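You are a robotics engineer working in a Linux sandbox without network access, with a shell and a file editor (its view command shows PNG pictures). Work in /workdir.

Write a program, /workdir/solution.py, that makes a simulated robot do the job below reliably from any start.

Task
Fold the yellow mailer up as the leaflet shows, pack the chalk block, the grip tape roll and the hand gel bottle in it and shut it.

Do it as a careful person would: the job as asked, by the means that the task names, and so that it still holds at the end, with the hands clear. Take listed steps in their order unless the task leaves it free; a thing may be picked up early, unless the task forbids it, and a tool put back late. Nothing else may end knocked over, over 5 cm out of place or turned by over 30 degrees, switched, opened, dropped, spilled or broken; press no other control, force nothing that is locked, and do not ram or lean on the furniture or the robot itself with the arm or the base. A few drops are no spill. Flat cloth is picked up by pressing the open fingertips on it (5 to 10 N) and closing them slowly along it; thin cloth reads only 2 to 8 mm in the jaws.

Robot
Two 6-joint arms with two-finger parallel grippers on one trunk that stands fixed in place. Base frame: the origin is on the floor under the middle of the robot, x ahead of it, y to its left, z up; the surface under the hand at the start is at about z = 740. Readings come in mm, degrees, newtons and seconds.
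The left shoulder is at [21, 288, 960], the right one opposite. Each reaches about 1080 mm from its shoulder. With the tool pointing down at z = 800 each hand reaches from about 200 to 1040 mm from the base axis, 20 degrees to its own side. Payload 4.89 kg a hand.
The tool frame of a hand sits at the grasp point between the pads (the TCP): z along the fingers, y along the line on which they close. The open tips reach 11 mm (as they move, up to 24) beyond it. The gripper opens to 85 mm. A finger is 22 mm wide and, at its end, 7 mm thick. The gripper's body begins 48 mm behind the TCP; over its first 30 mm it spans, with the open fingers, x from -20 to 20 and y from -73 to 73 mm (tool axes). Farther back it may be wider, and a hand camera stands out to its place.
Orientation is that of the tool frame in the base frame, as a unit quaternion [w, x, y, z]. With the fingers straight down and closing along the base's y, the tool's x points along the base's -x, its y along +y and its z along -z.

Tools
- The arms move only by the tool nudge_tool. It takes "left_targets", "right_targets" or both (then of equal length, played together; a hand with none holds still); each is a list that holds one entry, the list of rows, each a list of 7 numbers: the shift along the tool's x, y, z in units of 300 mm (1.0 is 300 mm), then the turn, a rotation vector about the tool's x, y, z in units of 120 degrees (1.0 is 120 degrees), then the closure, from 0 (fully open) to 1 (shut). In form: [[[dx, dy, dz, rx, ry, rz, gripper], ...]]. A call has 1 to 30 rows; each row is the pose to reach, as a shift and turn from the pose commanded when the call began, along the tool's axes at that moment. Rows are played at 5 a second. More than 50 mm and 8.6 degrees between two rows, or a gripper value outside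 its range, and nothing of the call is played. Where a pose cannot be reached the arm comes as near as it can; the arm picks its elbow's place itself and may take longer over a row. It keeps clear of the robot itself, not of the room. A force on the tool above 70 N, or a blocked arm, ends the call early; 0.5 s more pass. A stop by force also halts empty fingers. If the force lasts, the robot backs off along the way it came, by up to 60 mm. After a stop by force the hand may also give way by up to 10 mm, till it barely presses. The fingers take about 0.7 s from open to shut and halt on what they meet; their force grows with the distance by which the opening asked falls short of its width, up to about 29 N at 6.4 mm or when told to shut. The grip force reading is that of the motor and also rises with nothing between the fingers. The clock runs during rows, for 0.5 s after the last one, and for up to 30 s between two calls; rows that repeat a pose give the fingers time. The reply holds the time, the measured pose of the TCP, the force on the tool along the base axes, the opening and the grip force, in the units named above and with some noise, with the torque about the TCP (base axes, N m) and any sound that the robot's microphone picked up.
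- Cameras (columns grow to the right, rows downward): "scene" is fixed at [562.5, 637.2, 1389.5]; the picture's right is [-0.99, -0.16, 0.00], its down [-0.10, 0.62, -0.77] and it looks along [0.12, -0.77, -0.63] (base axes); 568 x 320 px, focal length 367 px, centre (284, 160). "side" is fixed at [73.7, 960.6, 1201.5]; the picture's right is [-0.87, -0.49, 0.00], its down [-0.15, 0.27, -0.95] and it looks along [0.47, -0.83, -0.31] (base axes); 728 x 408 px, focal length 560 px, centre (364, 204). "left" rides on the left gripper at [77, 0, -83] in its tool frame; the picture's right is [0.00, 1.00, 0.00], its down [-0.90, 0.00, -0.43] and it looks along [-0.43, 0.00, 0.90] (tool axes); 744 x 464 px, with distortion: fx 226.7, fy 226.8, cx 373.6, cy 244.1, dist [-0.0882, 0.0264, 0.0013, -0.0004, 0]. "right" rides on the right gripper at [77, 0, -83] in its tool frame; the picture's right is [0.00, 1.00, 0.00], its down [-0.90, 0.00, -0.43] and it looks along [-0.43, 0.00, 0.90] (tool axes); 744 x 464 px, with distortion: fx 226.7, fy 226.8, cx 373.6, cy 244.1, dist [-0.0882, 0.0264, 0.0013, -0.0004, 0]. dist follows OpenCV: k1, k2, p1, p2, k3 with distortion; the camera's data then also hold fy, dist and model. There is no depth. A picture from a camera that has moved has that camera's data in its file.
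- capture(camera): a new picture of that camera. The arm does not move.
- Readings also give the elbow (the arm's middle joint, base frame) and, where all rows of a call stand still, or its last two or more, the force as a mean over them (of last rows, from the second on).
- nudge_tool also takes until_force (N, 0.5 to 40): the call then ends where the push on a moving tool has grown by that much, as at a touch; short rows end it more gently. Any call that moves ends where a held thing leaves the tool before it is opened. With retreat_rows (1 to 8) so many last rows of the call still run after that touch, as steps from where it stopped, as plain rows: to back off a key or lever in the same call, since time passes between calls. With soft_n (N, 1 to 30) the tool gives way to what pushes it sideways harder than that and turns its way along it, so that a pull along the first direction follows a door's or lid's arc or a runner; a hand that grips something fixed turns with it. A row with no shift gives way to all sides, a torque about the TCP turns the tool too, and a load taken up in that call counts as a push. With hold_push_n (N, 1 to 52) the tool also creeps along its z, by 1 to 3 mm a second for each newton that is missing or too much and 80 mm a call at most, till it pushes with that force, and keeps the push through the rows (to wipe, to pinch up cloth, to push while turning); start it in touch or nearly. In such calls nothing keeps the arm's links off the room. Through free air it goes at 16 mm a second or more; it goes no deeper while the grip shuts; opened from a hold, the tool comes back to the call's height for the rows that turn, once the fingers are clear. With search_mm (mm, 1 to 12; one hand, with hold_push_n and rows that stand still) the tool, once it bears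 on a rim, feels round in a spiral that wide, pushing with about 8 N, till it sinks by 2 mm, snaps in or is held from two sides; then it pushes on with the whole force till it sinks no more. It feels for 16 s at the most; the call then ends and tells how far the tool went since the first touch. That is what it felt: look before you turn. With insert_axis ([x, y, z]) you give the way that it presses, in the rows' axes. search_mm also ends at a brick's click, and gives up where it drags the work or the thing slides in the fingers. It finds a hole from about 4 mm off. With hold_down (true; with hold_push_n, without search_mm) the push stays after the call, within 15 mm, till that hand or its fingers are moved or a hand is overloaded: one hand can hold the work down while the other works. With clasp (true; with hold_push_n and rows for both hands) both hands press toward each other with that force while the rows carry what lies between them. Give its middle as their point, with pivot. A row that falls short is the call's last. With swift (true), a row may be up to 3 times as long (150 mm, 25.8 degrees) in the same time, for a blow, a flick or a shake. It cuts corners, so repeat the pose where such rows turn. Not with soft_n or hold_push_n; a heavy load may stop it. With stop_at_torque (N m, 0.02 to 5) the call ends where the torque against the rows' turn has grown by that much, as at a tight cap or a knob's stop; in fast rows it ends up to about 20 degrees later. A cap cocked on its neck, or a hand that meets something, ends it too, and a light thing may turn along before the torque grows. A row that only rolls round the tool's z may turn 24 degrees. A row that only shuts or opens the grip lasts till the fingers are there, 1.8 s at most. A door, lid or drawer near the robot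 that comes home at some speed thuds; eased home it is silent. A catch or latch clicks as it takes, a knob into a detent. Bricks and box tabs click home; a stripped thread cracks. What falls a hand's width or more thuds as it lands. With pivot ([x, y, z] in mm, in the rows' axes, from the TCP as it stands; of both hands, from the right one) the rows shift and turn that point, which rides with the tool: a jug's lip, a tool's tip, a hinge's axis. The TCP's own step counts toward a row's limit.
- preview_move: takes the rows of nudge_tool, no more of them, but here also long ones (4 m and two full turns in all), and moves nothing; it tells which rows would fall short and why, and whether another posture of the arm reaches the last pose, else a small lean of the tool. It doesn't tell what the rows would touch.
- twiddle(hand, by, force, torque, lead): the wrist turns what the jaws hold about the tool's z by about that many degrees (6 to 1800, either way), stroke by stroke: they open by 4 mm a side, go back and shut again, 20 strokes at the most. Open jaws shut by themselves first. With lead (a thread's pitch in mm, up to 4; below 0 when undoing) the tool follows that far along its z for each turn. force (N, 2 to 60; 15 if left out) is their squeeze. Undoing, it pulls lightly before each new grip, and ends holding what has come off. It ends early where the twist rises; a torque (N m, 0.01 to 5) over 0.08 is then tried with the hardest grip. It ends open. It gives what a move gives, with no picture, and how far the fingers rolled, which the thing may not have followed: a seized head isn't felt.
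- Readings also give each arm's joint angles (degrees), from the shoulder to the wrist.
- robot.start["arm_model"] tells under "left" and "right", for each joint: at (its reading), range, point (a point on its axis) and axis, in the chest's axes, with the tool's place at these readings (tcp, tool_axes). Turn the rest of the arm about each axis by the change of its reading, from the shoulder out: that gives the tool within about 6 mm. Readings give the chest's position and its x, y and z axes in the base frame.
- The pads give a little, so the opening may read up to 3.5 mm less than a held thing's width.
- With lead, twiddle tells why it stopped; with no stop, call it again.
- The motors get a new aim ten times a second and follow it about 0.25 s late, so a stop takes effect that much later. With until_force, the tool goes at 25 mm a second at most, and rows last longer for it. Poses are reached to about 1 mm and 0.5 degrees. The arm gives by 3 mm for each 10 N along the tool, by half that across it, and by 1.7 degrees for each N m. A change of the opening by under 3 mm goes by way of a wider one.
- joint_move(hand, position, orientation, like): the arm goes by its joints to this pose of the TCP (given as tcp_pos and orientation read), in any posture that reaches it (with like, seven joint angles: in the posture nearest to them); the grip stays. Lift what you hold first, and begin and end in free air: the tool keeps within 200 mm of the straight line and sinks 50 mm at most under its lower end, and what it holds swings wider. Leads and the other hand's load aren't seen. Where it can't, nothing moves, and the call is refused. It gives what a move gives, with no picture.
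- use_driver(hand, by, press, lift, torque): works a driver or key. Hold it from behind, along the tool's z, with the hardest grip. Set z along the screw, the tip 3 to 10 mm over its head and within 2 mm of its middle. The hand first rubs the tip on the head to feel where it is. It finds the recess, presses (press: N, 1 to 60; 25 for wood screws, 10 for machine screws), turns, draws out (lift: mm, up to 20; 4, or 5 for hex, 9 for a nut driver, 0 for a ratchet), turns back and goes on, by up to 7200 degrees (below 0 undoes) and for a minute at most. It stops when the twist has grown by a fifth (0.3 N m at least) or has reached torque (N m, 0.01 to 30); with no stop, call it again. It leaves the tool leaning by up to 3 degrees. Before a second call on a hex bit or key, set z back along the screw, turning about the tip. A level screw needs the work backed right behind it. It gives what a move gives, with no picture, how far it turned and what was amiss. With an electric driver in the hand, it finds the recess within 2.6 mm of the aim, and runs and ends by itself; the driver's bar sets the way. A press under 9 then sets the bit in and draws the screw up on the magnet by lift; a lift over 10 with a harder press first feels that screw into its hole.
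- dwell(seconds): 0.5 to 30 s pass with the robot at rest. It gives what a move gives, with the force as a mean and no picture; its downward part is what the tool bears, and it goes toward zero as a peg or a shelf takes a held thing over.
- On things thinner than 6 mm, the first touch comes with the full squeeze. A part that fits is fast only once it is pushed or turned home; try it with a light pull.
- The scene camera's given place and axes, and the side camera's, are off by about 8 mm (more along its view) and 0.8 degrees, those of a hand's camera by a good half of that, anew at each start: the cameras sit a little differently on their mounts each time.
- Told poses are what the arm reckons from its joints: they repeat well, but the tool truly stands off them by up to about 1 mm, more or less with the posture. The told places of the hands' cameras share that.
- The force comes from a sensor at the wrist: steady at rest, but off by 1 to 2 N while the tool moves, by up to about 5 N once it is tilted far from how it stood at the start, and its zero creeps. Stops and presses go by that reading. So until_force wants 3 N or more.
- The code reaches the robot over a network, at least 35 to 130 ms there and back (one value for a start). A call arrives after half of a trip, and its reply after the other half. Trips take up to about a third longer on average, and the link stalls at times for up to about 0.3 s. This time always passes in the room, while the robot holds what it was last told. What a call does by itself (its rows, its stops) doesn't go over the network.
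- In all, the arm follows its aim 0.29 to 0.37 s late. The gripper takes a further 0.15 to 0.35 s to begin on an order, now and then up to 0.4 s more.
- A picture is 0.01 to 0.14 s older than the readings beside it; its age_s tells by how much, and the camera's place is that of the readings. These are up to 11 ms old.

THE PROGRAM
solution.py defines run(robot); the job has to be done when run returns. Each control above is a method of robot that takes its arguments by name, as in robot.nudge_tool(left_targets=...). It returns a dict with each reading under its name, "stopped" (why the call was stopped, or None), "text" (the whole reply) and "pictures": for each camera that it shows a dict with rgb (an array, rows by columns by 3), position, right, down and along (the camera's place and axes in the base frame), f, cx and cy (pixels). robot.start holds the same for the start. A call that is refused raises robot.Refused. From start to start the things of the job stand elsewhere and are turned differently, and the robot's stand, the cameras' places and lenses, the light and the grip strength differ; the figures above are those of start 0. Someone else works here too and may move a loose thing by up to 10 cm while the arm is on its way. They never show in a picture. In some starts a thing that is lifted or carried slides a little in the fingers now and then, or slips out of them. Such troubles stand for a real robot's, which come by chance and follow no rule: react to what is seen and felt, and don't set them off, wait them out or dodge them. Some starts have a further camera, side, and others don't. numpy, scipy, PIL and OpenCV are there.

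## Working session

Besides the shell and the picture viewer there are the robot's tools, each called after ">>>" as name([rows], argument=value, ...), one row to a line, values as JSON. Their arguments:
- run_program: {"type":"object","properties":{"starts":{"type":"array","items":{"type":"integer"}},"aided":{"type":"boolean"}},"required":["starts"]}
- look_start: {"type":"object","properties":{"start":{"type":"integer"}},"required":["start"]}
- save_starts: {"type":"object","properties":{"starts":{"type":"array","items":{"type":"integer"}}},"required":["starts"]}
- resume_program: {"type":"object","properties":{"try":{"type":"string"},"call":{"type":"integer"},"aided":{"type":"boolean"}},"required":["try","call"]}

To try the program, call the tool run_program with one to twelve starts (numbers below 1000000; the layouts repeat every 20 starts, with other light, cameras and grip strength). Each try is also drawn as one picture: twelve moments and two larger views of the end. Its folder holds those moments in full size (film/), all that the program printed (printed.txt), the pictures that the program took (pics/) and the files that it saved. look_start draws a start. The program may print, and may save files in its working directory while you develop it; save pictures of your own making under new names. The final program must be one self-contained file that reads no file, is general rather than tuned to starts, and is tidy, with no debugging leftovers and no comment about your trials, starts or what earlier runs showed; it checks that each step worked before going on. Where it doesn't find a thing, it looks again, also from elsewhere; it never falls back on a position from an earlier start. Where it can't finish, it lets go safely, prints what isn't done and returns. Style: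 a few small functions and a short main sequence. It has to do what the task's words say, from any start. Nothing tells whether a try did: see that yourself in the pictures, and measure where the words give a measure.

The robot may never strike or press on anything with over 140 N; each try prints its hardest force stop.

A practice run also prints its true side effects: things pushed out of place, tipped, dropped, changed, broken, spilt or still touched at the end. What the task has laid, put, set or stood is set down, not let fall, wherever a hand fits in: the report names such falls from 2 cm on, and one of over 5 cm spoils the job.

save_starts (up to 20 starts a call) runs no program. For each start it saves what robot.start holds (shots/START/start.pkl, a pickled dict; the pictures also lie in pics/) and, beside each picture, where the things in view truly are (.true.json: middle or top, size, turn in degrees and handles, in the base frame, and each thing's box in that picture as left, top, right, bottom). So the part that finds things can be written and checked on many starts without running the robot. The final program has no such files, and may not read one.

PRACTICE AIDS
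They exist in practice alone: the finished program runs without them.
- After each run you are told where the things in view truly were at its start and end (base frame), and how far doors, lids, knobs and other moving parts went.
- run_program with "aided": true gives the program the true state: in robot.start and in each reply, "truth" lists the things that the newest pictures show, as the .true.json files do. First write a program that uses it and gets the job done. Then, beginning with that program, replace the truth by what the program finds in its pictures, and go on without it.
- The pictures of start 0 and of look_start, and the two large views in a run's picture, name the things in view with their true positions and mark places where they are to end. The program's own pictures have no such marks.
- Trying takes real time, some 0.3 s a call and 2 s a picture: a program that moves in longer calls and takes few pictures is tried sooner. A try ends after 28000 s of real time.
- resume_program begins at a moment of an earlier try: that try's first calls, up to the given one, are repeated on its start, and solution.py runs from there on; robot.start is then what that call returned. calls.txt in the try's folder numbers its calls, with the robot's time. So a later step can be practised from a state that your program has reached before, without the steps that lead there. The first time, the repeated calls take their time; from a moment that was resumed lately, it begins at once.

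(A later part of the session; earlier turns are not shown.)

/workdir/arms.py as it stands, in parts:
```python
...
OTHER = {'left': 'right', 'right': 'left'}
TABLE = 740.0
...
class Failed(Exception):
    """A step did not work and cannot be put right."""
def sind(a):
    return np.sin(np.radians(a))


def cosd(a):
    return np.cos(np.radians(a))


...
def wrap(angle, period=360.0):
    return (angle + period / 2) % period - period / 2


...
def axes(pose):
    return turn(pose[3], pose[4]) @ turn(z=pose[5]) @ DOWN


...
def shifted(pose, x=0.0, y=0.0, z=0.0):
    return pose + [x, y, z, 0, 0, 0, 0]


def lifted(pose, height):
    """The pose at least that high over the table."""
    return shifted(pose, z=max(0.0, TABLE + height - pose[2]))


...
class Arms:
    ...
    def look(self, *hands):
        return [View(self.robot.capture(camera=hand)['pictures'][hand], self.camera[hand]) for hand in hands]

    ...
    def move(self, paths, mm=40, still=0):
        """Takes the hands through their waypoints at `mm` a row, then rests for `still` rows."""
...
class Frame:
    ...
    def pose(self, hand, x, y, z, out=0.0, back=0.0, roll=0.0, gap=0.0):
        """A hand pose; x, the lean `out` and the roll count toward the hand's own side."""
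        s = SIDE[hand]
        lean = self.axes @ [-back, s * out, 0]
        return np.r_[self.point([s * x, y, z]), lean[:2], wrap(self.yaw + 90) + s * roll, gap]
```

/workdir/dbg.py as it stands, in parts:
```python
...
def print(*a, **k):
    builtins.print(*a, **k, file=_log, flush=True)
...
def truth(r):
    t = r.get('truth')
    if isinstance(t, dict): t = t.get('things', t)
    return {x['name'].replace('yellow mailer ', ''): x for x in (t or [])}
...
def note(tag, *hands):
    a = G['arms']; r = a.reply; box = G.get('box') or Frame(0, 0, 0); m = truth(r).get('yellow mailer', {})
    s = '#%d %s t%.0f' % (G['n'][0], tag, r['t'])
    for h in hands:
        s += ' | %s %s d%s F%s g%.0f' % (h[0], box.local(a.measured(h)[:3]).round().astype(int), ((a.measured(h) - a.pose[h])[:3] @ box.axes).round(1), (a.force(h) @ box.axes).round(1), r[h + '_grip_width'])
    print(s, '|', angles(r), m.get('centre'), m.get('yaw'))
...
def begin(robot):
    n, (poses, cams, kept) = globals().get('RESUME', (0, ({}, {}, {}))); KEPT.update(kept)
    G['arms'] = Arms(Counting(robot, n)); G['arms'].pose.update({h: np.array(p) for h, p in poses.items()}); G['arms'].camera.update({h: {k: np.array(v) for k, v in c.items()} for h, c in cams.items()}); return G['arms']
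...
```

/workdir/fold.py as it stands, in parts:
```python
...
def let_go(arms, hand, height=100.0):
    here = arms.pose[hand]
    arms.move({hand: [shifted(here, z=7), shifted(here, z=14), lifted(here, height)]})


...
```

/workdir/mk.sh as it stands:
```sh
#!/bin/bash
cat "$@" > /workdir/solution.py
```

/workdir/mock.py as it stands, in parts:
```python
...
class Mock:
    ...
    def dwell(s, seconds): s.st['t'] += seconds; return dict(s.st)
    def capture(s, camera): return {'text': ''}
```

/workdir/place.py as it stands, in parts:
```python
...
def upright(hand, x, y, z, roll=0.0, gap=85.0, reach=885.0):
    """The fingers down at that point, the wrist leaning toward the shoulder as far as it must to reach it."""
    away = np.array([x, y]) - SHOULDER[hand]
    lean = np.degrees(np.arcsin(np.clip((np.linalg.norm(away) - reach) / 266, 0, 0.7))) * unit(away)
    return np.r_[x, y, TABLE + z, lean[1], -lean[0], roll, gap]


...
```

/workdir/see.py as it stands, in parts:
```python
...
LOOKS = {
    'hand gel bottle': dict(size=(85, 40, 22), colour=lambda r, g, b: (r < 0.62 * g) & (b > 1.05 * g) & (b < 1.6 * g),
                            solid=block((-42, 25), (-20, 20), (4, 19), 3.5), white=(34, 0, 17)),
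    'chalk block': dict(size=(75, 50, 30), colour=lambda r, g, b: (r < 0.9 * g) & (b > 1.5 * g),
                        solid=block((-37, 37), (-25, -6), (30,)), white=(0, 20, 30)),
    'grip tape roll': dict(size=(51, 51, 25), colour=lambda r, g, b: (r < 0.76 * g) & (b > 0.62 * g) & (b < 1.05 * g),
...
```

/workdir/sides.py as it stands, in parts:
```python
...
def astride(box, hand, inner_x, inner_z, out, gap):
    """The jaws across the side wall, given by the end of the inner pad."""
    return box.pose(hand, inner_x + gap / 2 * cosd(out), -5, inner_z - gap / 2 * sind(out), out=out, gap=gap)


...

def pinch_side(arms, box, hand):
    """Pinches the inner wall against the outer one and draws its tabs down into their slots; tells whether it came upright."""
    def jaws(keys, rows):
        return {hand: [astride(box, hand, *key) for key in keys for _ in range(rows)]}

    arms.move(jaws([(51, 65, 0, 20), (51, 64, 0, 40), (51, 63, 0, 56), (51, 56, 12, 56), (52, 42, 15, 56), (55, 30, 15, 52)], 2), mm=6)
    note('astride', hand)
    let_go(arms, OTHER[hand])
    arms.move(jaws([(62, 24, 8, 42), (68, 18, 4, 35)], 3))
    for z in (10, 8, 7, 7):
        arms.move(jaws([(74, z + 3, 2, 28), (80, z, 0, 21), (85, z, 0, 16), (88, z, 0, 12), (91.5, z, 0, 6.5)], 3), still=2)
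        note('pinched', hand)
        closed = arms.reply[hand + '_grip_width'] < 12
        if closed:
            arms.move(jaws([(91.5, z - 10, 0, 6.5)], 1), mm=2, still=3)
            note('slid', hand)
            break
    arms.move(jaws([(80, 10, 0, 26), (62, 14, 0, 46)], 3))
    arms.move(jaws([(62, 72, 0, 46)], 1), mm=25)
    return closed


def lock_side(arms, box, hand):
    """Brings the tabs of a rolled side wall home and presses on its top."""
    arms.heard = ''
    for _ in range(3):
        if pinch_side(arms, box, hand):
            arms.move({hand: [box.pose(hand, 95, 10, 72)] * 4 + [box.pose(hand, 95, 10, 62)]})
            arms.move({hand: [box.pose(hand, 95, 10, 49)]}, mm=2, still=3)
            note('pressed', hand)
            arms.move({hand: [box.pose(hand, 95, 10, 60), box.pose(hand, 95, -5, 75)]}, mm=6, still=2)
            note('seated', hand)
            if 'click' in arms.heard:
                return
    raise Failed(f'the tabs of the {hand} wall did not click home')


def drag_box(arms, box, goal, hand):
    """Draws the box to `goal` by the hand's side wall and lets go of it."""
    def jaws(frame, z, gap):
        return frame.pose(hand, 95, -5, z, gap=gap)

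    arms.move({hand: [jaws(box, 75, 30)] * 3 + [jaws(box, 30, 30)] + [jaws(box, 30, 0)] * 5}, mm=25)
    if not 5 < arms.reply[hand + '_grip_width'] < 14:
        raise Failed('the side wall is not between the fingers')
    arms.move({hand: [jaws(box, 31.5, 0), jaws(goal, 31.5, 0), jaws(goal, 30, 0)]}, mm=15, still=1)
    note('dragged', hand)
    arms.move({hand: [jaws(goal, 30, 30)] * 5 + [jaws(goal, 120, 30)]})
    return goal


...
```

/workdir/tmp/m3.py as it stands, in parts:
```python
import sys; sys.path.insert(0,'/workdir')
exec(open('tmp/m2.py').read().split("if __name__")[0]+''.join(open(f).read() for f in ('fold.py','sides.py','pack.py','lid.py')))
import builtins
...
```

View /workdir/tmp/sheet.png

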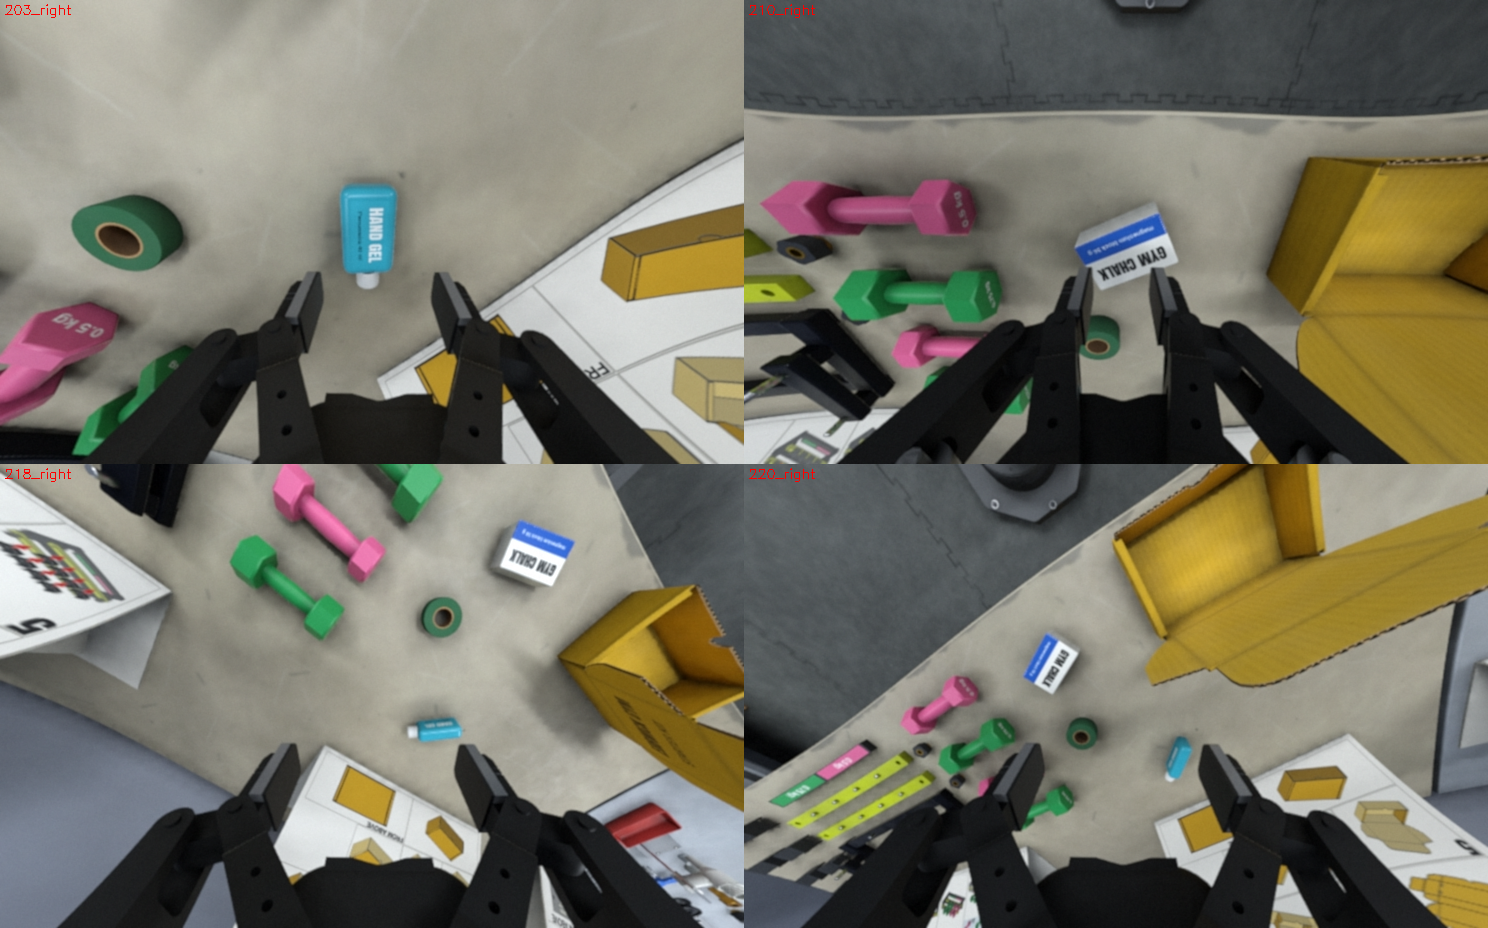

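```bash
cd /workdir; python3 - <<'E'
s=open('sides.py').read()
a=s.index("def pinch_side"); b=s.index("def drag_box")
s=s[:a]+'''def pinch_side(arms, box, hand):
    """Turns the inner wall down with one finger while the other backs the outer wall, and draws the tabs into their slots."""
    def jaws(keys, rows):
        return {hand: [astride(box, hand, *key) for key in keys for _ in range(rows)]}

    arms.move(jaws([(51, 65, 0, 20), (51, 64, 0, 40), (51, 63, 0, 60), (55, 57, 6, 56), (58, 49, 4, 46), (61, 39, 2, 41)], 3), mm=6)
    note('astride', hand)
    let_go(arms, OTHER[hand])
    arms.move(jaws([(66, 29, 0, 36), (71, 20, 0, 31)], 3))
    for z in (10, 8, 7, 7):
        arms.move(jaws([(76, z + 3, 0, 26), (81, z, 0, 20), (85, z, 0, 16), (88, z, 0, 12), (91.5, z, 0, 6.5)], 3), still=2)
        note('pinched', hand)
        if not 12 < arms.reply[hand + '_grip_width'] < 30:
            break
    if not 7.5 < arms.reply[hand + '_grip_width'] < 12:
        raise Failed(f'the {hand} inner wall did not come upright')
    arms.move(jaws([(91.5, z - 10, 0, 6.5)], 1), mm=2, still=3)
    note('slid', hand)
    arms.move(jaws([(80, 10, 0, 26), (62, 14, 0, 46)], 3))
    arms.move(jaws([(62, 72, 0, 46)], 1), mm=25)


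def lock_side(arms, box, hand):
    """Brings the tabs of a rolled side wall home and presses on its top."""
    arms.heard = ''
    pinch_side(arms, box, hand)
    arms.move({hand: [box.pose(hand, 95, 10, 72)] * 4 + [box.pose(hand, 95, 10, 62)]})
    arms.move({hand: [box.pose(hand, 95, 10, 49)]}, mm=2, still=3)
    note('pressed', hand)
    arms.move({hand: [box.pose(hand, 95, 10, 60), box.pose(hand, 95, -5, 75)]}, mm=6, still=2)
    if 'click' not in arms.heard:
        raise Failed(f'the tabs of the {hand} wall did not click home')


'''+s[b:]
open('sides.py','w').write(s)
E
cat > e14.py <<'E'
def run(robot):
    arms = begin(robot); T = truth(robot.start)
    def views(x, y):
        for dx, z, roll in ((0, 70, 0), (-40, 200, 0), (60, 200, 60)):
            arms.move({'right': [lifted(arms.pose['right'], 110), upright('right', x + dx, y, z, roll)]}, still=2); arms.look('right')
        arms.robot.capture(camera='scene')
        print({n: (t['centre'], t['yaw']) for n, t in truth(arms.robot.dwell(seconds=0.5)).items() if n in LOOKS})
    for name, times, h in (('chalk block', 2, 25), ('grip tape roll', 1, 26)):
        x, y, _ = T[name]['centre']; yaw = T[name]['yaw']; L, W, H = LOOKS[name]['size']
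        roll = wrap(yaw + 90, 180) if L != W else 0
        for k in range(times):
            def at(lean, zc, gap):
                ax = np.array([-sind(roll), cosd(roll)]) * lean
                p = np.r_[x, y, TABLE + zc, ax, roll, gap]
                return shifted(p, *(3 * axes(p)[:, 2]))
            z0, z1 = (H / 2, W / 2) if k == 0 else (W / 2, H / 2)
            arms.move({'right': [lifted(arms.pose['right'], 150), at(-42, 130, 85), at(-42, z0, 85)]}, still=2)
            arms.move({'right': [at(-42, z0, L - 8)]}, still=6)
            arms.move({'right': [at(-42, 60, L - 8), at(42, 60, L - 8), at(42, z1 + 3, L - 8)]}, still=2)
            arms.move({'right': [at(42, z1 + 3, 85)] * 6 + [at(42, 130, 85)]})
            views(x, y)
E
./mk.sh $(cat parts.txt) dbg.py e14.py
```

```text
(no output)
```

>>> run_program(starts=[4,10], aided=true)

```text
start 4: the program crashed; ended at 54 s after 27 calls; force stops 0; side effects: kit tape is still touched; picture: runs/043_start4/film.png
truly, at the start (base frame, mm): yellow mailer middle [629.0, 134.0, 741.0], turned -81.0 degrees; chalk block middle [645.0, -215.0, 755.0], turned -115.0 degrees; yellow mailer inside top [633.0, 135.0, 743.0], turned -81.0 degrees; grip tape roll middle [811.0, -24.0, 752.0], turned -62.0 degrees; hand gel bottle middle [804.0, -195.0, 751.0], turned 62.0 degrees; yellow mailer left back ear middle [695.0, 267.0, 741.0], turned to 0.0 degrees (shut 90.0, open 0.0); yellow mailer left lid wing middle [784.0, 267.0, 741.0], turned to 0.0 degrees (shut 90.0, open 0.0); yellow mailer left wall top middle [606.0, 289.0, 741.0], turned to 0.0 degrees (shut 90.0, open 0.0); yellow mailer left inner wall middle [601.0, 319.0, 741.0], turned to 0.0 degrees (shut 90.0, open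 0.0); yellow mailer left outer wall middle [610.0, 259.0, 741.0], turned to -0.0 degrees (shut 90.0, open 0.0); scrap tray middle [716.0, 465.0, 752.0], turned -90.0 degrees; yellow mailer back wall middle [715.0, 147.0, 741.0], turned to -0.0 degrees (shut 90.0, open 0.0); yellow mailer lid middle [799.0, 160.0, 741.0], turned to -0.0 degrees (shut 90.0, open 0.0); vinyl hand weight middle [556.0, -390.0, 761.0], turned 0.0 degrees; vinyl hand weight middle [644.0, -390.0, 764.0], turned 0.0 degrees; yellow mailer left front ear middle [527.0, 241.0, 741.0], turned to -0.0 degrees (shut 90.0, open 0.0)
truly, at the end (base frame, mm): 
truly, parts that move: yellow mailer left back ear turns from 90 (shut) to 0 (open) degrees: 0 at the start, 0 to 0 on the way, 0 at the end; yellow mailer left lid wing turns from 90 (shut) to 0 (open) degrees: 0 at the start, 0 to 0 on the way, 0 at the end; yellow mailer left wall top turns from 90 (shut) to 0 (open) degrees: 0 at the start, 0 to 0 on the way, 0 at the end; yellow mailer left inner wall turns from 90 (shut) to 0 (open) degrees: 0 at the start, 0 to 0 on the way, 0 at the end; yellow mailer left outer wall turns from 90 (shut) to 0 (open) degrees: -0 at the start, -0 to -0 on the way, -0 at the end; yellow mailer back wall turns from 90 (shut) to 0 (open) degrees: -0 at the start, -0 to -0 on the way, -0 at the end; yellow mailer lid turns from 90 (shut) to 0 (open) degrees: -0 at the start, -0 to -0 on the way, -0 at the end; yellow mailer left front ear turns from 90 (shut) to 0 (open) degrees: -0 at the start, -0 to -0 on the way, -0 at the end
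Traceback (most recent call last):
  File "solution.py", line 1162, in run
    arms.move({'right': [at(-42, 60, L - 8), at(42, 60, L - 8), at(42, z1 + 3, L - 8)]}, still=2)
    ~~~~~~~~~^^^^^^^^^^^^^^^^^^^^^^^^^^^^^^^^^^^^^^^^^^^^^^^^^^^^^^^^^^^^^^^^^^^^^^^^^^^^^^^^^^^^
  File "solution.py", line 136, in move
    raise Failed(reason)
<run_path>.Failed: a pose is out of reach

start 10: the program crashed; ended at 57 s after 27 calls; force stops 0; side effects: kit tape is still touched; picture: runs/043_start10/film.png
truly, at the start (base frame, mm): yellow mailer middle [560.0, 189.0, 741.0], turned -112.0 degrees; chalk block middle [684.0, -58.0, 755.0], turned -162.0 degrees; yellow mailer inside top [564.0, 187.0, 743.0], turned -112.0 degrees; grip tape roll middle [811.0, -66.0, 752.0], turned -85.0 degrees; hand gel bottle middle [560.0, -152.0, 751.0], turned -52.0 degrees; vinyl hand weight middle [544.0, -290.0, 764.0], turned 0.0 degrees; yellow mailer left outer wall middle [607.0, 306.0, 741.0], turned to -0.0 degrees (shut 90.0, open 0.0); yellow mailer left wall top middle [618.0, 335.0, 741.0], turned to 0.0 degrees (shut 90.0, open 0.0); yellow mailer left inner wall middle [630.0, 363.0, 741.0], turned to 0.0 degrees (shut 90.0, open 0.0); vinyl hand weight middle [632.0, -290.0, 761.0], turned 0.0 degrees; vinyl hand weight middle [456.0, -290.0, 761.0], turned 0.0 degrees; yellow mailer left front ear middle [526.0, 333.0, 741.0], turned to -0.0 degrees (shut 90.0, open 0.0); yellow mailer left back ear middle [684.0, 270.0, 741.0], turned to 0.0 degrees (shut 90.0, open 0.0); yellow mailer right inner wall middle [491.0, 15.0, 741.0], turned to 0.0 degrees (shut 90.0, open 0.0); yellow mailer right wall top middle [502.0, 43.0, 741.0], turned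 to 0.0 degrees (shut 90.0, open 0.0); yellow mailer right back ear middle [595.0, 45.0, 741.0], turned to 0.0 degrees (shut 90.0, open 0.0)
truly, at the end (base frame, mm): yellow mailer middle [560.0, 189.0, 741.0], turned -112.0 degrees; chalk block middle [680.0, -59.0, 755.0], turned -162.0 degrees; yellow mailer inside top [564.0, 187.0, 743.0], turned -112.0 degrees; grip tape roll middle [809.0, -67.0, 801.0], turned -88.0 degrees; hand gel bottle middle [560.0, -152.0, 751.0], turned -52.0 degrees; yellow mailer right lid wing middle [682.0, 25.0, 741.0], turned to 0.0 degrees (shut 90.0, open 0.0); yellow mailer tuck flap middle [795.0, 95.0, 741.0], turned to -0.0 degrees (shut 90.0, open 0.0); yellow mailer lid middle [720.0, 125.0, 741.0], turned to -0.0 degrees (shut 90.0, open 0.0); vinyl hand weight middle [720.0, -290.0, 764.0], turned 0.0 degrees; yellow mailer right back ear middle [595.0, 45.0, 741.0], turned to 0.0 degrees (shut 90.0, open 0.0); yellow mailer back wall middle [641.0, 157.0, 741.0], turned to -0.0 degrees (shut 90.0, open 0.0); vinyl hand weight middle [632.0, -290.0, 761.0], turned 0.0 degrees; yellow mailer left lid wing middle [761.0, 224.0, 741.0], turned to 0.0 degrees (shut 90.0, open 0.0); yellow mailer left outer wall middle [607.0, 306.0, 741.0], turned to -0.0 degrees (shut 90.0, open 0.0); yellow mailer left wall top middle [618.0, 335.0, 741.0], turned to 0.0 degrees (shut 90.0, open 0.0); yellow mailer left inner wall middle [630.0, 363.0, 741.0], turned to 0.0 degrees (shut 90.0, open 0.0)
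truly, parts that move: yellow mailer left outer wall turns from 90 (shut) to 0 (open) degrees: -0 at the start, -0 to -0 on the way, -0 at the end; yellow mailer left wall top turns from 90 (shut) to 0 (open) degrees: 0 at the start, 0 to 0 on the way, 0 at the end; yellow mailer left inner wall turns from 90 (shut) to 0 (open) degrees: 0 at the start, 0 to 0 on the way, 0 at the end; yellow mailer left front ear turns from 90 (shut) to 0 (open) degrees: -0 at the start, -0 to -0 on the way, -0 at the end; yellow mailer left back ear turns from 90 (shut) to 0 (open) degrees: 0 at the start, 0 to 0 on the way, 0 at the end; yellow mailer right inner wall turns from 90 (shut) to 0 (open) degrees: 0 at the start, 0 to 0 on the way, 0 at the end; yellow mailer right wall top turns from 90 (shut) to 0 (open) degrees: 0 at the start, 0 to 0 on the way, 0 at the end; yellow mailer right back ear turns from 90 (shut) to 0 (open) degrees: 0 at the start, 0 to 0 on the way, 0 at the end
Traceback (most recent call last):
  File "solution.py", line 1162, in run
    arms.move({'right': [at(-42, 60, L - 8), at(42, 60, L - 8), at(42, z1 + 3, L - 8)]}, still=2)
    ~~~~~~~~~^^^^^^^^^^^^^^^^^^^^^^^^^^^^^^^^^^^^^^^^^^^^^^^^^^^^^^^^^^^^^^^^^^^^^^^^^^^^^^^^^^^^
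  File "solution.py", line 136, in move
    raise Failed(reason)
<run_path>.Failed: a pose is out of reach
```

```bash
cd /workdir && ls runs | tail -8 && wc -l *.py
```

```text
041_start46
041_start5
042_start10
042_start22
042_start33
042_start5
043_start10
043_start4
   166 arms.py
    53 dbg.py
    29 e1.py
    16 e10.py
    15 e11.py
     6 e12.py
    21 e13.py
    21 e14.py
    35 e2.py
    25 e3.py
    37 e4.py
    24 e5.py
    59 e6.py
    11 e7.py
    10 e8.py
    40 e9.py
   171 fold.py
   128 geo.py
    67 lib0.py
   143 lid.py
    34 main.py
    38 mock.py
   135 pack.py
   150 place.py
   192 see.py
   133 sides.py
  1164 solution.py
  2923 total
```

```bash
cd /workdir && cat arms.py see.py
```

```text
import contextlib
import re

import cv2
import numpy as np
from scipy.optimize import least_squares
from scipy.spatial.transform import Rotation

HANDS = ('left', 'right')
SIDE = {'left': -1, 'right': 1}
OTHER = {'left': 'right', 'right': 'left'}
TABLE = 740.0
DOWN = np.diag([-1.0, 1.0, -1.0])


class Failed(Exception):
    """A step did not work and cannot be put right."""


def sind(a):
    return np.sin(np.radians(a))


def cosd(a):
    return np.cos(np.radians(a))


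def unit(v):
    return np.asarray(v, float) / max(np.linalg.norm(v), 1e-9)


def turn(x=0.0, y=0.0, z=0.0):
    return Rotation.from_rotvec(np.radians([x, y, z])).as_matrix()


def wrap(angle, period=360.0):
    return (angle + period / 2) % period - period / 2


# ---------------------------------------------------------------- arms
# A hand pose is [x, y, z, lean about x, lean about y, roll, gap]: the point between the ends of the
# fingers, the turn from "fingers down, camera toward the robot", and the opening, in the base frame.

def axes(pose):
    return turn(pose[3], pose[4]) @ turn(z=pose[5]) @ DOWN


def finger_length(gap):
    """How far the finger ends stand beyond the TCP."""
    return np.sqrt(57.5 ** 2 - (gap / 2 - 5.5) ** 2) - 33.4


def tcp(pose):
    return pose[:3] - finger_length(pose[6]) * axes(pose)[:, 2]


def resting(pose):
    """The pose raised so that the lowest corner of the fingers has its height."""
    slope = np.abs(axes(pose)[2])
    return shifted(pose, z=11 * slope[0] + (pose[6] / 2 + 7) * slope[1])


def shifted(pose, x=0.0, y=0.0, z=0.0):
    return pose + [x, y, z, 0, 0, 0, 0]


def lifted(pose, height):
    """The pose at least that high over the table."""
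    return shifted(pose, z=max(0.0, TABLE + height - pose[2]))


def opened(pose, gap):
    return np.r_[pose[:6], gap]


def steps(start, waypoints, mm):
    """Rows through the waypoints, short enough for nudge_tool."""
    rows = []
    for goal in waypoints:
        change = goal - start
        n = int(np.ceil(max(np.linalg.norm(change[:3]) / mm, np.linalg.norm(change[3:6]) / 7.5, 1)))
        rows += [start + change * k / n for k in range(1, n + 1)]
        start = goal
    return rows


class Arms:
    """Plays paths of hand poses and keeps track of the poses last commanded."""

    def __init__(self, robot):
        self.robot, self.reply, self.heard = robot, robot.start, ''
        self.pose = {hand: self.measured(hand) for hand in HANDS}
        self.camera = {hand: dict(mount=np.zeros(6), table=np.full(3, 128.0)) for hand in HANDS}

    def look(self, *hands):
        return [View(self.robot.capture(camera=hand)['pictures'][hand], self.camera[hand]) for hand in hands]

    def measured(self, hand):
        w, x, y, z = self.reply[hand + '_orientation']
        frame = Rotation.from_quat([x, y, z, w]).as_matrix()
        up = -frame[:, 2]
        lean = unit(np.cross([0, 0, 1], up)) * np.degrees(np.arccos(np.clip(up[2], -1, 1)))
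        flat = turn(*lean).T @ frame @ DOWN
        gap = np.clip(self.reply[hand + '_grip_width'], 0, 85)
        end = np.array(self.reply[hand + '_tcp_pos']) - finger_length(gap) * up
        return np.r_[end, lean[:2], np.degrees(np.arctan2(flat[1, 0], flat[0, 0])), gap]

    def force(self, hand):
        return np.array(self.reply.get(hand + '_mean force', self.reply[hand + '_wrist_force']))

    def play(self, paths, **options):
        """Plays up to 30 rows for one or both hands; tells whether all of them were reached."""
        targets = {}
        for hand, rows in paths.items():
            origin, frame = tcp(self.pose[hand]), axes(self.pose[hand])
            targets[hand + '_targets'] = [[
                np.r_[frame.T @ (tcp(p) - origin) / 300,
                      np.degrees(Rotation.from_matrix(frame.T @ axes(p)).as_rotvec()) / 120,
                      np.clip(1 - p[6] / 85, 0, 1)].tolist() for p in rows]]
            self.pose[hand] = rows[-1]
        self.reply = self.robot.nudge_tool(**targets, **options)
        self.heard += ''.join(re.findall(r'heard: .*', self.reply['text']))
        astray = [hand for hand in paths if self.reply['stopped'] or hand + ' hand out of reach' in self.reply['text']]
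        for hand in astray:
            self.pose[hand] = opened(self.measured(hand), self.pose[hand][6])
        return not astray

    def move(self, paths, mm=40, still=0):
        """Takes the hands through their waypoints at `mm` a row, then rests for `still` rows."""
        rows = {hand: steps(self.pose[hand], list(path) + [path[-1]] * still, mm) for hand, path in paths.items()}
        while any(rows.values()):
            done = min(30, max(map(len, rows.values())))
            if not self.play({hand: (r + r[-1:] * done)[:done] for hand, r in rows.items() if r}):
                reason = self.reply['stopped'] or 'a pose is out of reach'
                if 'left the tool' not in reason:
                    raise Failed(reason)
                done = int(re.search(r'row (\d+)', reason).group(1)) - 1
                rows = {hand: r and r[:done] + steps(self.pose[hand], r[done:] or r[-1:], mm) for hand, r in rows.items()}
            rows = {hand: r[done:] for hand, r in rows.items()}

    def touch(self, hand, path, force):
        """Follows the path slowly till the hand meets something; tells whether it did."""
        return not self.play({hand: steps(self.pose[hand], path, 5)[:30]}, until_force=force)

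    def wait(self, seconds):
        self.reply = self.robot.dwell(seconds=seconds)


class Frame:
    """The mailer's own axes: X along it, Y toward the lid, origin under the middle of its bottom."""

    def __init__(self, x, y, yaw):
        self.place, self.origin, self.yaw, self.axes = np.array([x, y, yaw]), np.array([x, y, TABLE]), yaw, turn(z=yaw)

    def point(self, p):
        return self.origin + np.asarray(p, float) @ self.axes.T

    def local(self, p):
        return (np.asarray(p, float) - self.origin) @ self.axes

    def pose(self, hand, x, y, z, out=0.0, back=0.0, roll=0.0, gap=0.0):
        """A hand pose; x, the lean `out` and the roll count toward the hand's own side."""
        s = SIDE[hand]
        lean = self.axes @ [-back, s * out, 0]
        return np.r_[self.point([s * x, y, z]), lean[:2], wrap(self.yaw + 90) + s * roll, gap]



# ---------------------------------------------------------------- seeing
class View:
    """A hand camera's picture. `camera` holds the error of its mount and the colour that it gives to the table."""

    def __init__(self, picture, camera):
        self.picture, self.camera = picture, camera
        self.axes = np.array([picture['right'], picture['down'], picture['along']])

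    def project(self, points, mount=None):
        mount = self.camera['mount'] if mount is None else mount
        p = self.picture
        local = ((points - p['position']) @ self.axes.T - mount[:3]) @ turn(*mount[3:])
        depth = np.maximum(local[..., 2], 5.0)
        x, y = local[..., 0] / depth, local[..., 1] / depth
        k1, k2, p1, p2, k3 = p.get('dist', [0] * 5)
        r2 = np.minimum(x * x + y * y, 9.0)
        gain = 1 + k1 * r2 + k2 * r2 ** 2 + k3 * r2 ** 3
        return np.stack([(x * gain + 2 * p1 * x * y + p2 * (r2 + 2 * x * x)) * p['f'] + p['cx'] - 0.5,
                         (y * gain + p1 * (r2 + 2 * y * y) + 2 * p2 * x * y) * p.get('fy', p['f']) + p['cy'] - 0.5], -1)

    def colours(self, points):
        """Red, green and blue at a grid of points, with the table as 1; 0 outside the picture."""
        pixels = self.project(points).astype(np.float32)
        rgb = cv2.remap(self.picture['rgb'].astype(np.float32), pixels, None, cv2.INTER_LINEAR)
        return np.moveaxis(rgb / self.camera['table'], -1, 0)


def grid(x, y, z, step):
    """Points of a level patch that spans the ranges x and y."""
    xs, ys = np.meshgrid(np.arange(*x, step), np.arange(*y, step), indexing='ij')
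    return np.stack([xs, ys, np.full(xs.shape, TABLE + z)], -1).astype(float)


def yellow(r, g, b):
    return (b < 0.62 * np.minimum(r, g)) & (r > 0.8 * g) & (r < 1.6 * g) & (g > 0.15)


def outline(corners, z):
    """Points along a line that runs anticlockwise round the mailer's right half, and along its mirror image, with their normals."""
    points, normals = [], []
    for a, b in zip(np.array(corners[:-1], float), np.array(corners[1:], float)):
        length = np.linalg.norm(b - a)
        if length > 9:
            n = int(length / 4)
            points += [[*p, z] for p in np.linspace(a, b, n + 2)[1:-1]]
            normals += [[(b - a)[1] / length, (a - b)[0] / length, 0]] * n
    return np.array([np.vstack([v, np.array(v) * [-1, 1, 1]]) for v in (points, normals)])


PANEL = [(160, -56), (212.7, -53), (212.7, -42), (214.8, -39), (214.8, -23), (212.7, -19), (212.7, 19), (214.8, 23), (214.8, 39),
         (212.7, 42), (212.7, 53), (160, 56)]
BLANK = outline([(13, -113.8), (94, -113.8), (95, -111.7), (124, -109.8), (149.4, -96.2), (149.4, -65), (153, -60), *PANEL, (153, 60),
                 (149.3, 65), (149.3, 96), (124, 109.7), (119, 114), (113, 120), (108.3, 126.7), (119, 140.5), (132.6, 165), (132.6, 205.5),
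                 (86.5, 221.8), (82.2, 229), (82.2, 258), (76.4, 271.6), (72, 274), (64, 277), (0, 277)], 2.8)
PANELS = outline([(112, -60), (153, -60), *PANEL, (153, 60), (112, 60)], 2.8)
FOOT = outline([(0, -60.4), (96, -60.4), (99.7, -58), (99.7, 60)], 0.5)


def search_outline(views, shape, x, y, yaws, step=4):
    """The place [x, y, yaw] within the ranges at which the shape has yellow on its inner side only."""
    reach = int(np.linalg.norm(shape[0], axis=1).max() / step) + 5
    patch = grid((x[0] - reach * step, x[1] + reach * step), (y[0] - reach * step, y[1] + reach * step), shape[0, 0, 2], step)
    seen = 0
    for view in views:
        r, g, b = view.colours(patch)
        seen = seen + np.where(yellow(r, g, b), 1.0, -1.0 * (g > 0.3)).astype(np.float32)
    best = []
    for yaw in yaws:
        pattern = np.zeros((2 * reach + 1, 2 * reach + 1), np.float32)
        for distance in (-12, -6, 6, 12):
            cells = np.rint((shape[0] + distance * shape[1]) @ turn(z=yaw).T / step).astype(int) + reach
            np.add.at(pattern, (cells[:, 0], cells[:, 1]), -np.sign(distance))
        score = cv2.matchTemplate(seen, pattern, cv2.TM_CCORR)
        i, j = np.unravel_index(score.argmax(), score.shape)
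        best.append((score[i, j], *patch[i + reach, j + reach, :2], yaw))
    return np.array(max(best)[1:])


def search_near(views, shape, place):
    x, y, yaw = place
    return search_outline(views, shape, (x - 120, x + 120), (y - 120, y + 120), np.arange(yaw - 45, yaw + 46, 3))


def edges(view, shape, box, reach):
    """The points of the shape near which the yellow ends, with the pixels where it does and the way across the edge there."""
    points, normals = box.point(shape[0]), shape[1] @ box.axes.T
    offsets = np.arange(-reach - 3, reach + 3.1, 0.5)
    r, g, b = view.colours(points[:, None] + offsets[:, None] * normals[:, None])
    fall = np.maximum(-np.gradient((r + g) / 2 - b, axis=1), 0)
    is_yellow = yellow(r, g, b)
    ends = is_yellow[:, :-12] & ~is_yellow[:, 12:] & (g[:, 12:] > 0.02)
    peak = (fall[:, 6:-6] * ends).argmax(1) + 6
    weight = fall ** 2 * (np.abs(np.arange(len(offsets)) - peak[:, None]) <= 5)
    found = points + ((weight @ offsets) / (weight.sum(1) + 1e-9))[:, None] * normals
    pixels = view.project(found)
    way = view.project(found + np.cross([0, 0, 1], normals)) - pixels
    across = way[:, ::-1] * [1, -1] / np.maximum(np.linalg.norm(way, axis=1), 1e-9)[:, None]
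    good = ends.any(1)
    return shape[0][good], pixels[good], across[good]


def fit_outline(views, shape, place, cameras=()):
    """Refines the mailer's place, and the mounts of the given cameras; also tells which of the shape's points agree."""
    def errors(values):
        box = Frame(*values[:3])
        mounts = {id(camera): values[3 + 6 * k:9 + 6 * k] for k, camera in enumerate(cameras)}
        return np.concatenate([((view.project(box.point(points), mounts.get(id(view.camera))) - pixels) * across).sum(1)
                               for view, (points, pixels, across) in zip(views, found)])

    values = np.concatenate([place, *(camera['mount'] for camera in cameras)])
    firmness = np.r_[0.02, 0.02, 0.05, np.tile([0.1] * 3 + [0.4] * 3, len(cameras))]
    prior = np.r_[place, np.zeros(6 * len(cameras))]
    for reach in (14, 8, 4, 3):
        found = [edges(view, shape, Frame(*values[:3]), reach) for view in views]
        values = least_squares(lambda v: np.r_[errors(v), firmness * (v - prior)], values, loss='cauchy', f_scale=reach / 6).x
        for k, camera in enumerate(cameras):
            camera['mount'] = values[3 + 6 * k:9 + 6 * k]
    return values[:3], np.vstack([points for points, _, _ in found])[np.abs(errors(values)) < 1.0]


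def balance(view, box):
    """Takes the colour of the table round the flat blank as the camera's unit."""
    around = view.colours(box.point(BLANK[0] + 25 * BLANK[1])[None])[:, 0].T
    around = around[(around[:, 1] > 0.6 * np.percentile(around[:, 1], 80)) & ~yellow(*around.T)]
    view.camera['table'] = view.camera['table'] * np.median(around, axis=0)


def table_edges(views, place):
    """Where the table ends toward the robot (x) and on the left (y)."""
    def border(patch):
        """The first row of the patch that is table."""
        rise = 0
        for view in views:
            r, g, b = view.colours(patch)
            bare = ~yellow(r, g, b) & (r > 0.03)
            rise = rise + (np.clip(r[4:] - r[:-4], 0, 0.5) * bare[4:] * bare[:-4]).sum(1)
        return patch[rise.argmax() + 2, 0]

    x, y = place[:2]
    front = border(grid((x - 380, x - 40), (y - 400, y + 150), 0, 1))[0] - 1.5
    return front, border(grid((front + 10, front + 250), (y + 100, y + 450), 0, 1).swapaxes(0, 1)[::-1])[1]


def block(xs, ys, zs, chamfer=0.0):
    return np.array([(x - np.sign(x) * chamfer * k, y - np.sign(y) * chamfer * (1 - k), z) for x in xs for y in ys for z in zs for k in (0, 1)])


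# size; colour: a test; solid: the corners of the part that has this colour; white: a white spot beside that part
LOOKS = {
    'hand gel bottle': dict(size=(85, 40, 22), colour=lambda r, g, b: (r < 0.62 * g) & (b > 1.05 * g) & (b < 1.6 * g),
                            solid=block((-42, 25), (-20, 20), (4, 19), 3.5), white=(34, 0, 17)),
    'chalk block': dict(size=(75, 50, 30), colour=lambda r, g, b: (r < 0.9 * g) & (b > 1.5 * g),
                        solid=block((-37, 37), (-25, -6), (30,)), white=(0, 20, 30)),
    'grip tape roll': dict(size=(51, 51, 25), colour=lambda r, g, b: (r < 0.76 * g) & (b > 0.62 * g) & (b < 1.05 * g),
                           solid=np.array([(25.5 * cosd(a), 25.5 * sind(a), z) for a in range(0, 360, 15) for z in (1, 25)]), white=None)}
WAYS = np.array([(cosd(a), sind(a)) for a in range(0, 360, 10)]).T


def fit_item(view, looks, blob, floor):
    """Lays the item's coloured part, as the camera would see it, over the points of a blob: (misfit, [x, y, yaw])."""
    eye = view.picture['position'] + view.camera['mount'][:3] @ view.axes
    extent = (blob[:, :2] @ WAYS).max(0)

    def errors(v):
        rays = Frame(*v[:3]).point(looks['solid'] + [0, 0, floor]) - eye
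        return ((eye + rays * (blob[0, 2] - eye[2]) / rays[:, 2:])[:, :2] @ WAYS).max(0) + v[3] - extent

    def whiteness(v):
        spot = grid((-3, 4), (-3, 4), floor - TABLE, 2) + looks['white']
        return view.colours(Frame(*v[:3]).point(spot))[2].mean()

    long = np.linalg.eigh(np.cov(blob[:, :2].T))[1][:, 1]
    yaws = np.degrees(np.arctan2(long[1], long[0])) + np.array([0, 180] if looks['white'] else [0])
    fits = [least_squares(errors, [*blob[:, :2].mean(0), yaw, 0], diff_step=1e-4) for yaw in yaws]
    fit = max(fits, key=lambda f: whiteness(f.x)) if looks['white'] else fits[0]
    misfit = np.sqrt(np.mean(fit.fun ** 2)) + abs(fit.x[3]) / 2
    slant = np.linalg.norm(fit.x[:2] - eye[:2]) / (eye[2] - TABLE)
    return (misfit + 2 * slant if misfit < 3 else np.inf), fit.x[:3]


def spot_item(views, name, x, y, floor=0.0):
    """The item's place [x, y, yaw] within these ranges, lying `floor` mm over the table; None if no view shows it whole."""
    looks, fits = LOOKS[name], [(np.inf, None)]
    patch = grid(x, y, floor + looks['size'][2], 1.0)
    for view in views:
        r, g, b = view.colours(patch)
        mask = cv2.morphologyEx((looks['colour'](r, g, b) & (g > 0.22)).astype(np.uint8), cv2.MORPH_OPEN, np.ones((3, 3)))
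        count, labels, stats, _ = cv2.connectedComponentsWithStats(cv2.morphologyEx(mask, cv2.MORPH_CLOSE, np.ones((5, 5))))
        fits += [fit_item(view, looks, patch[labels == k], floor) for k in range(1, count) if 700 < stats[k, 4] < 5000]
    return min(fits, key=lambda fit: fit[0])[1]
```

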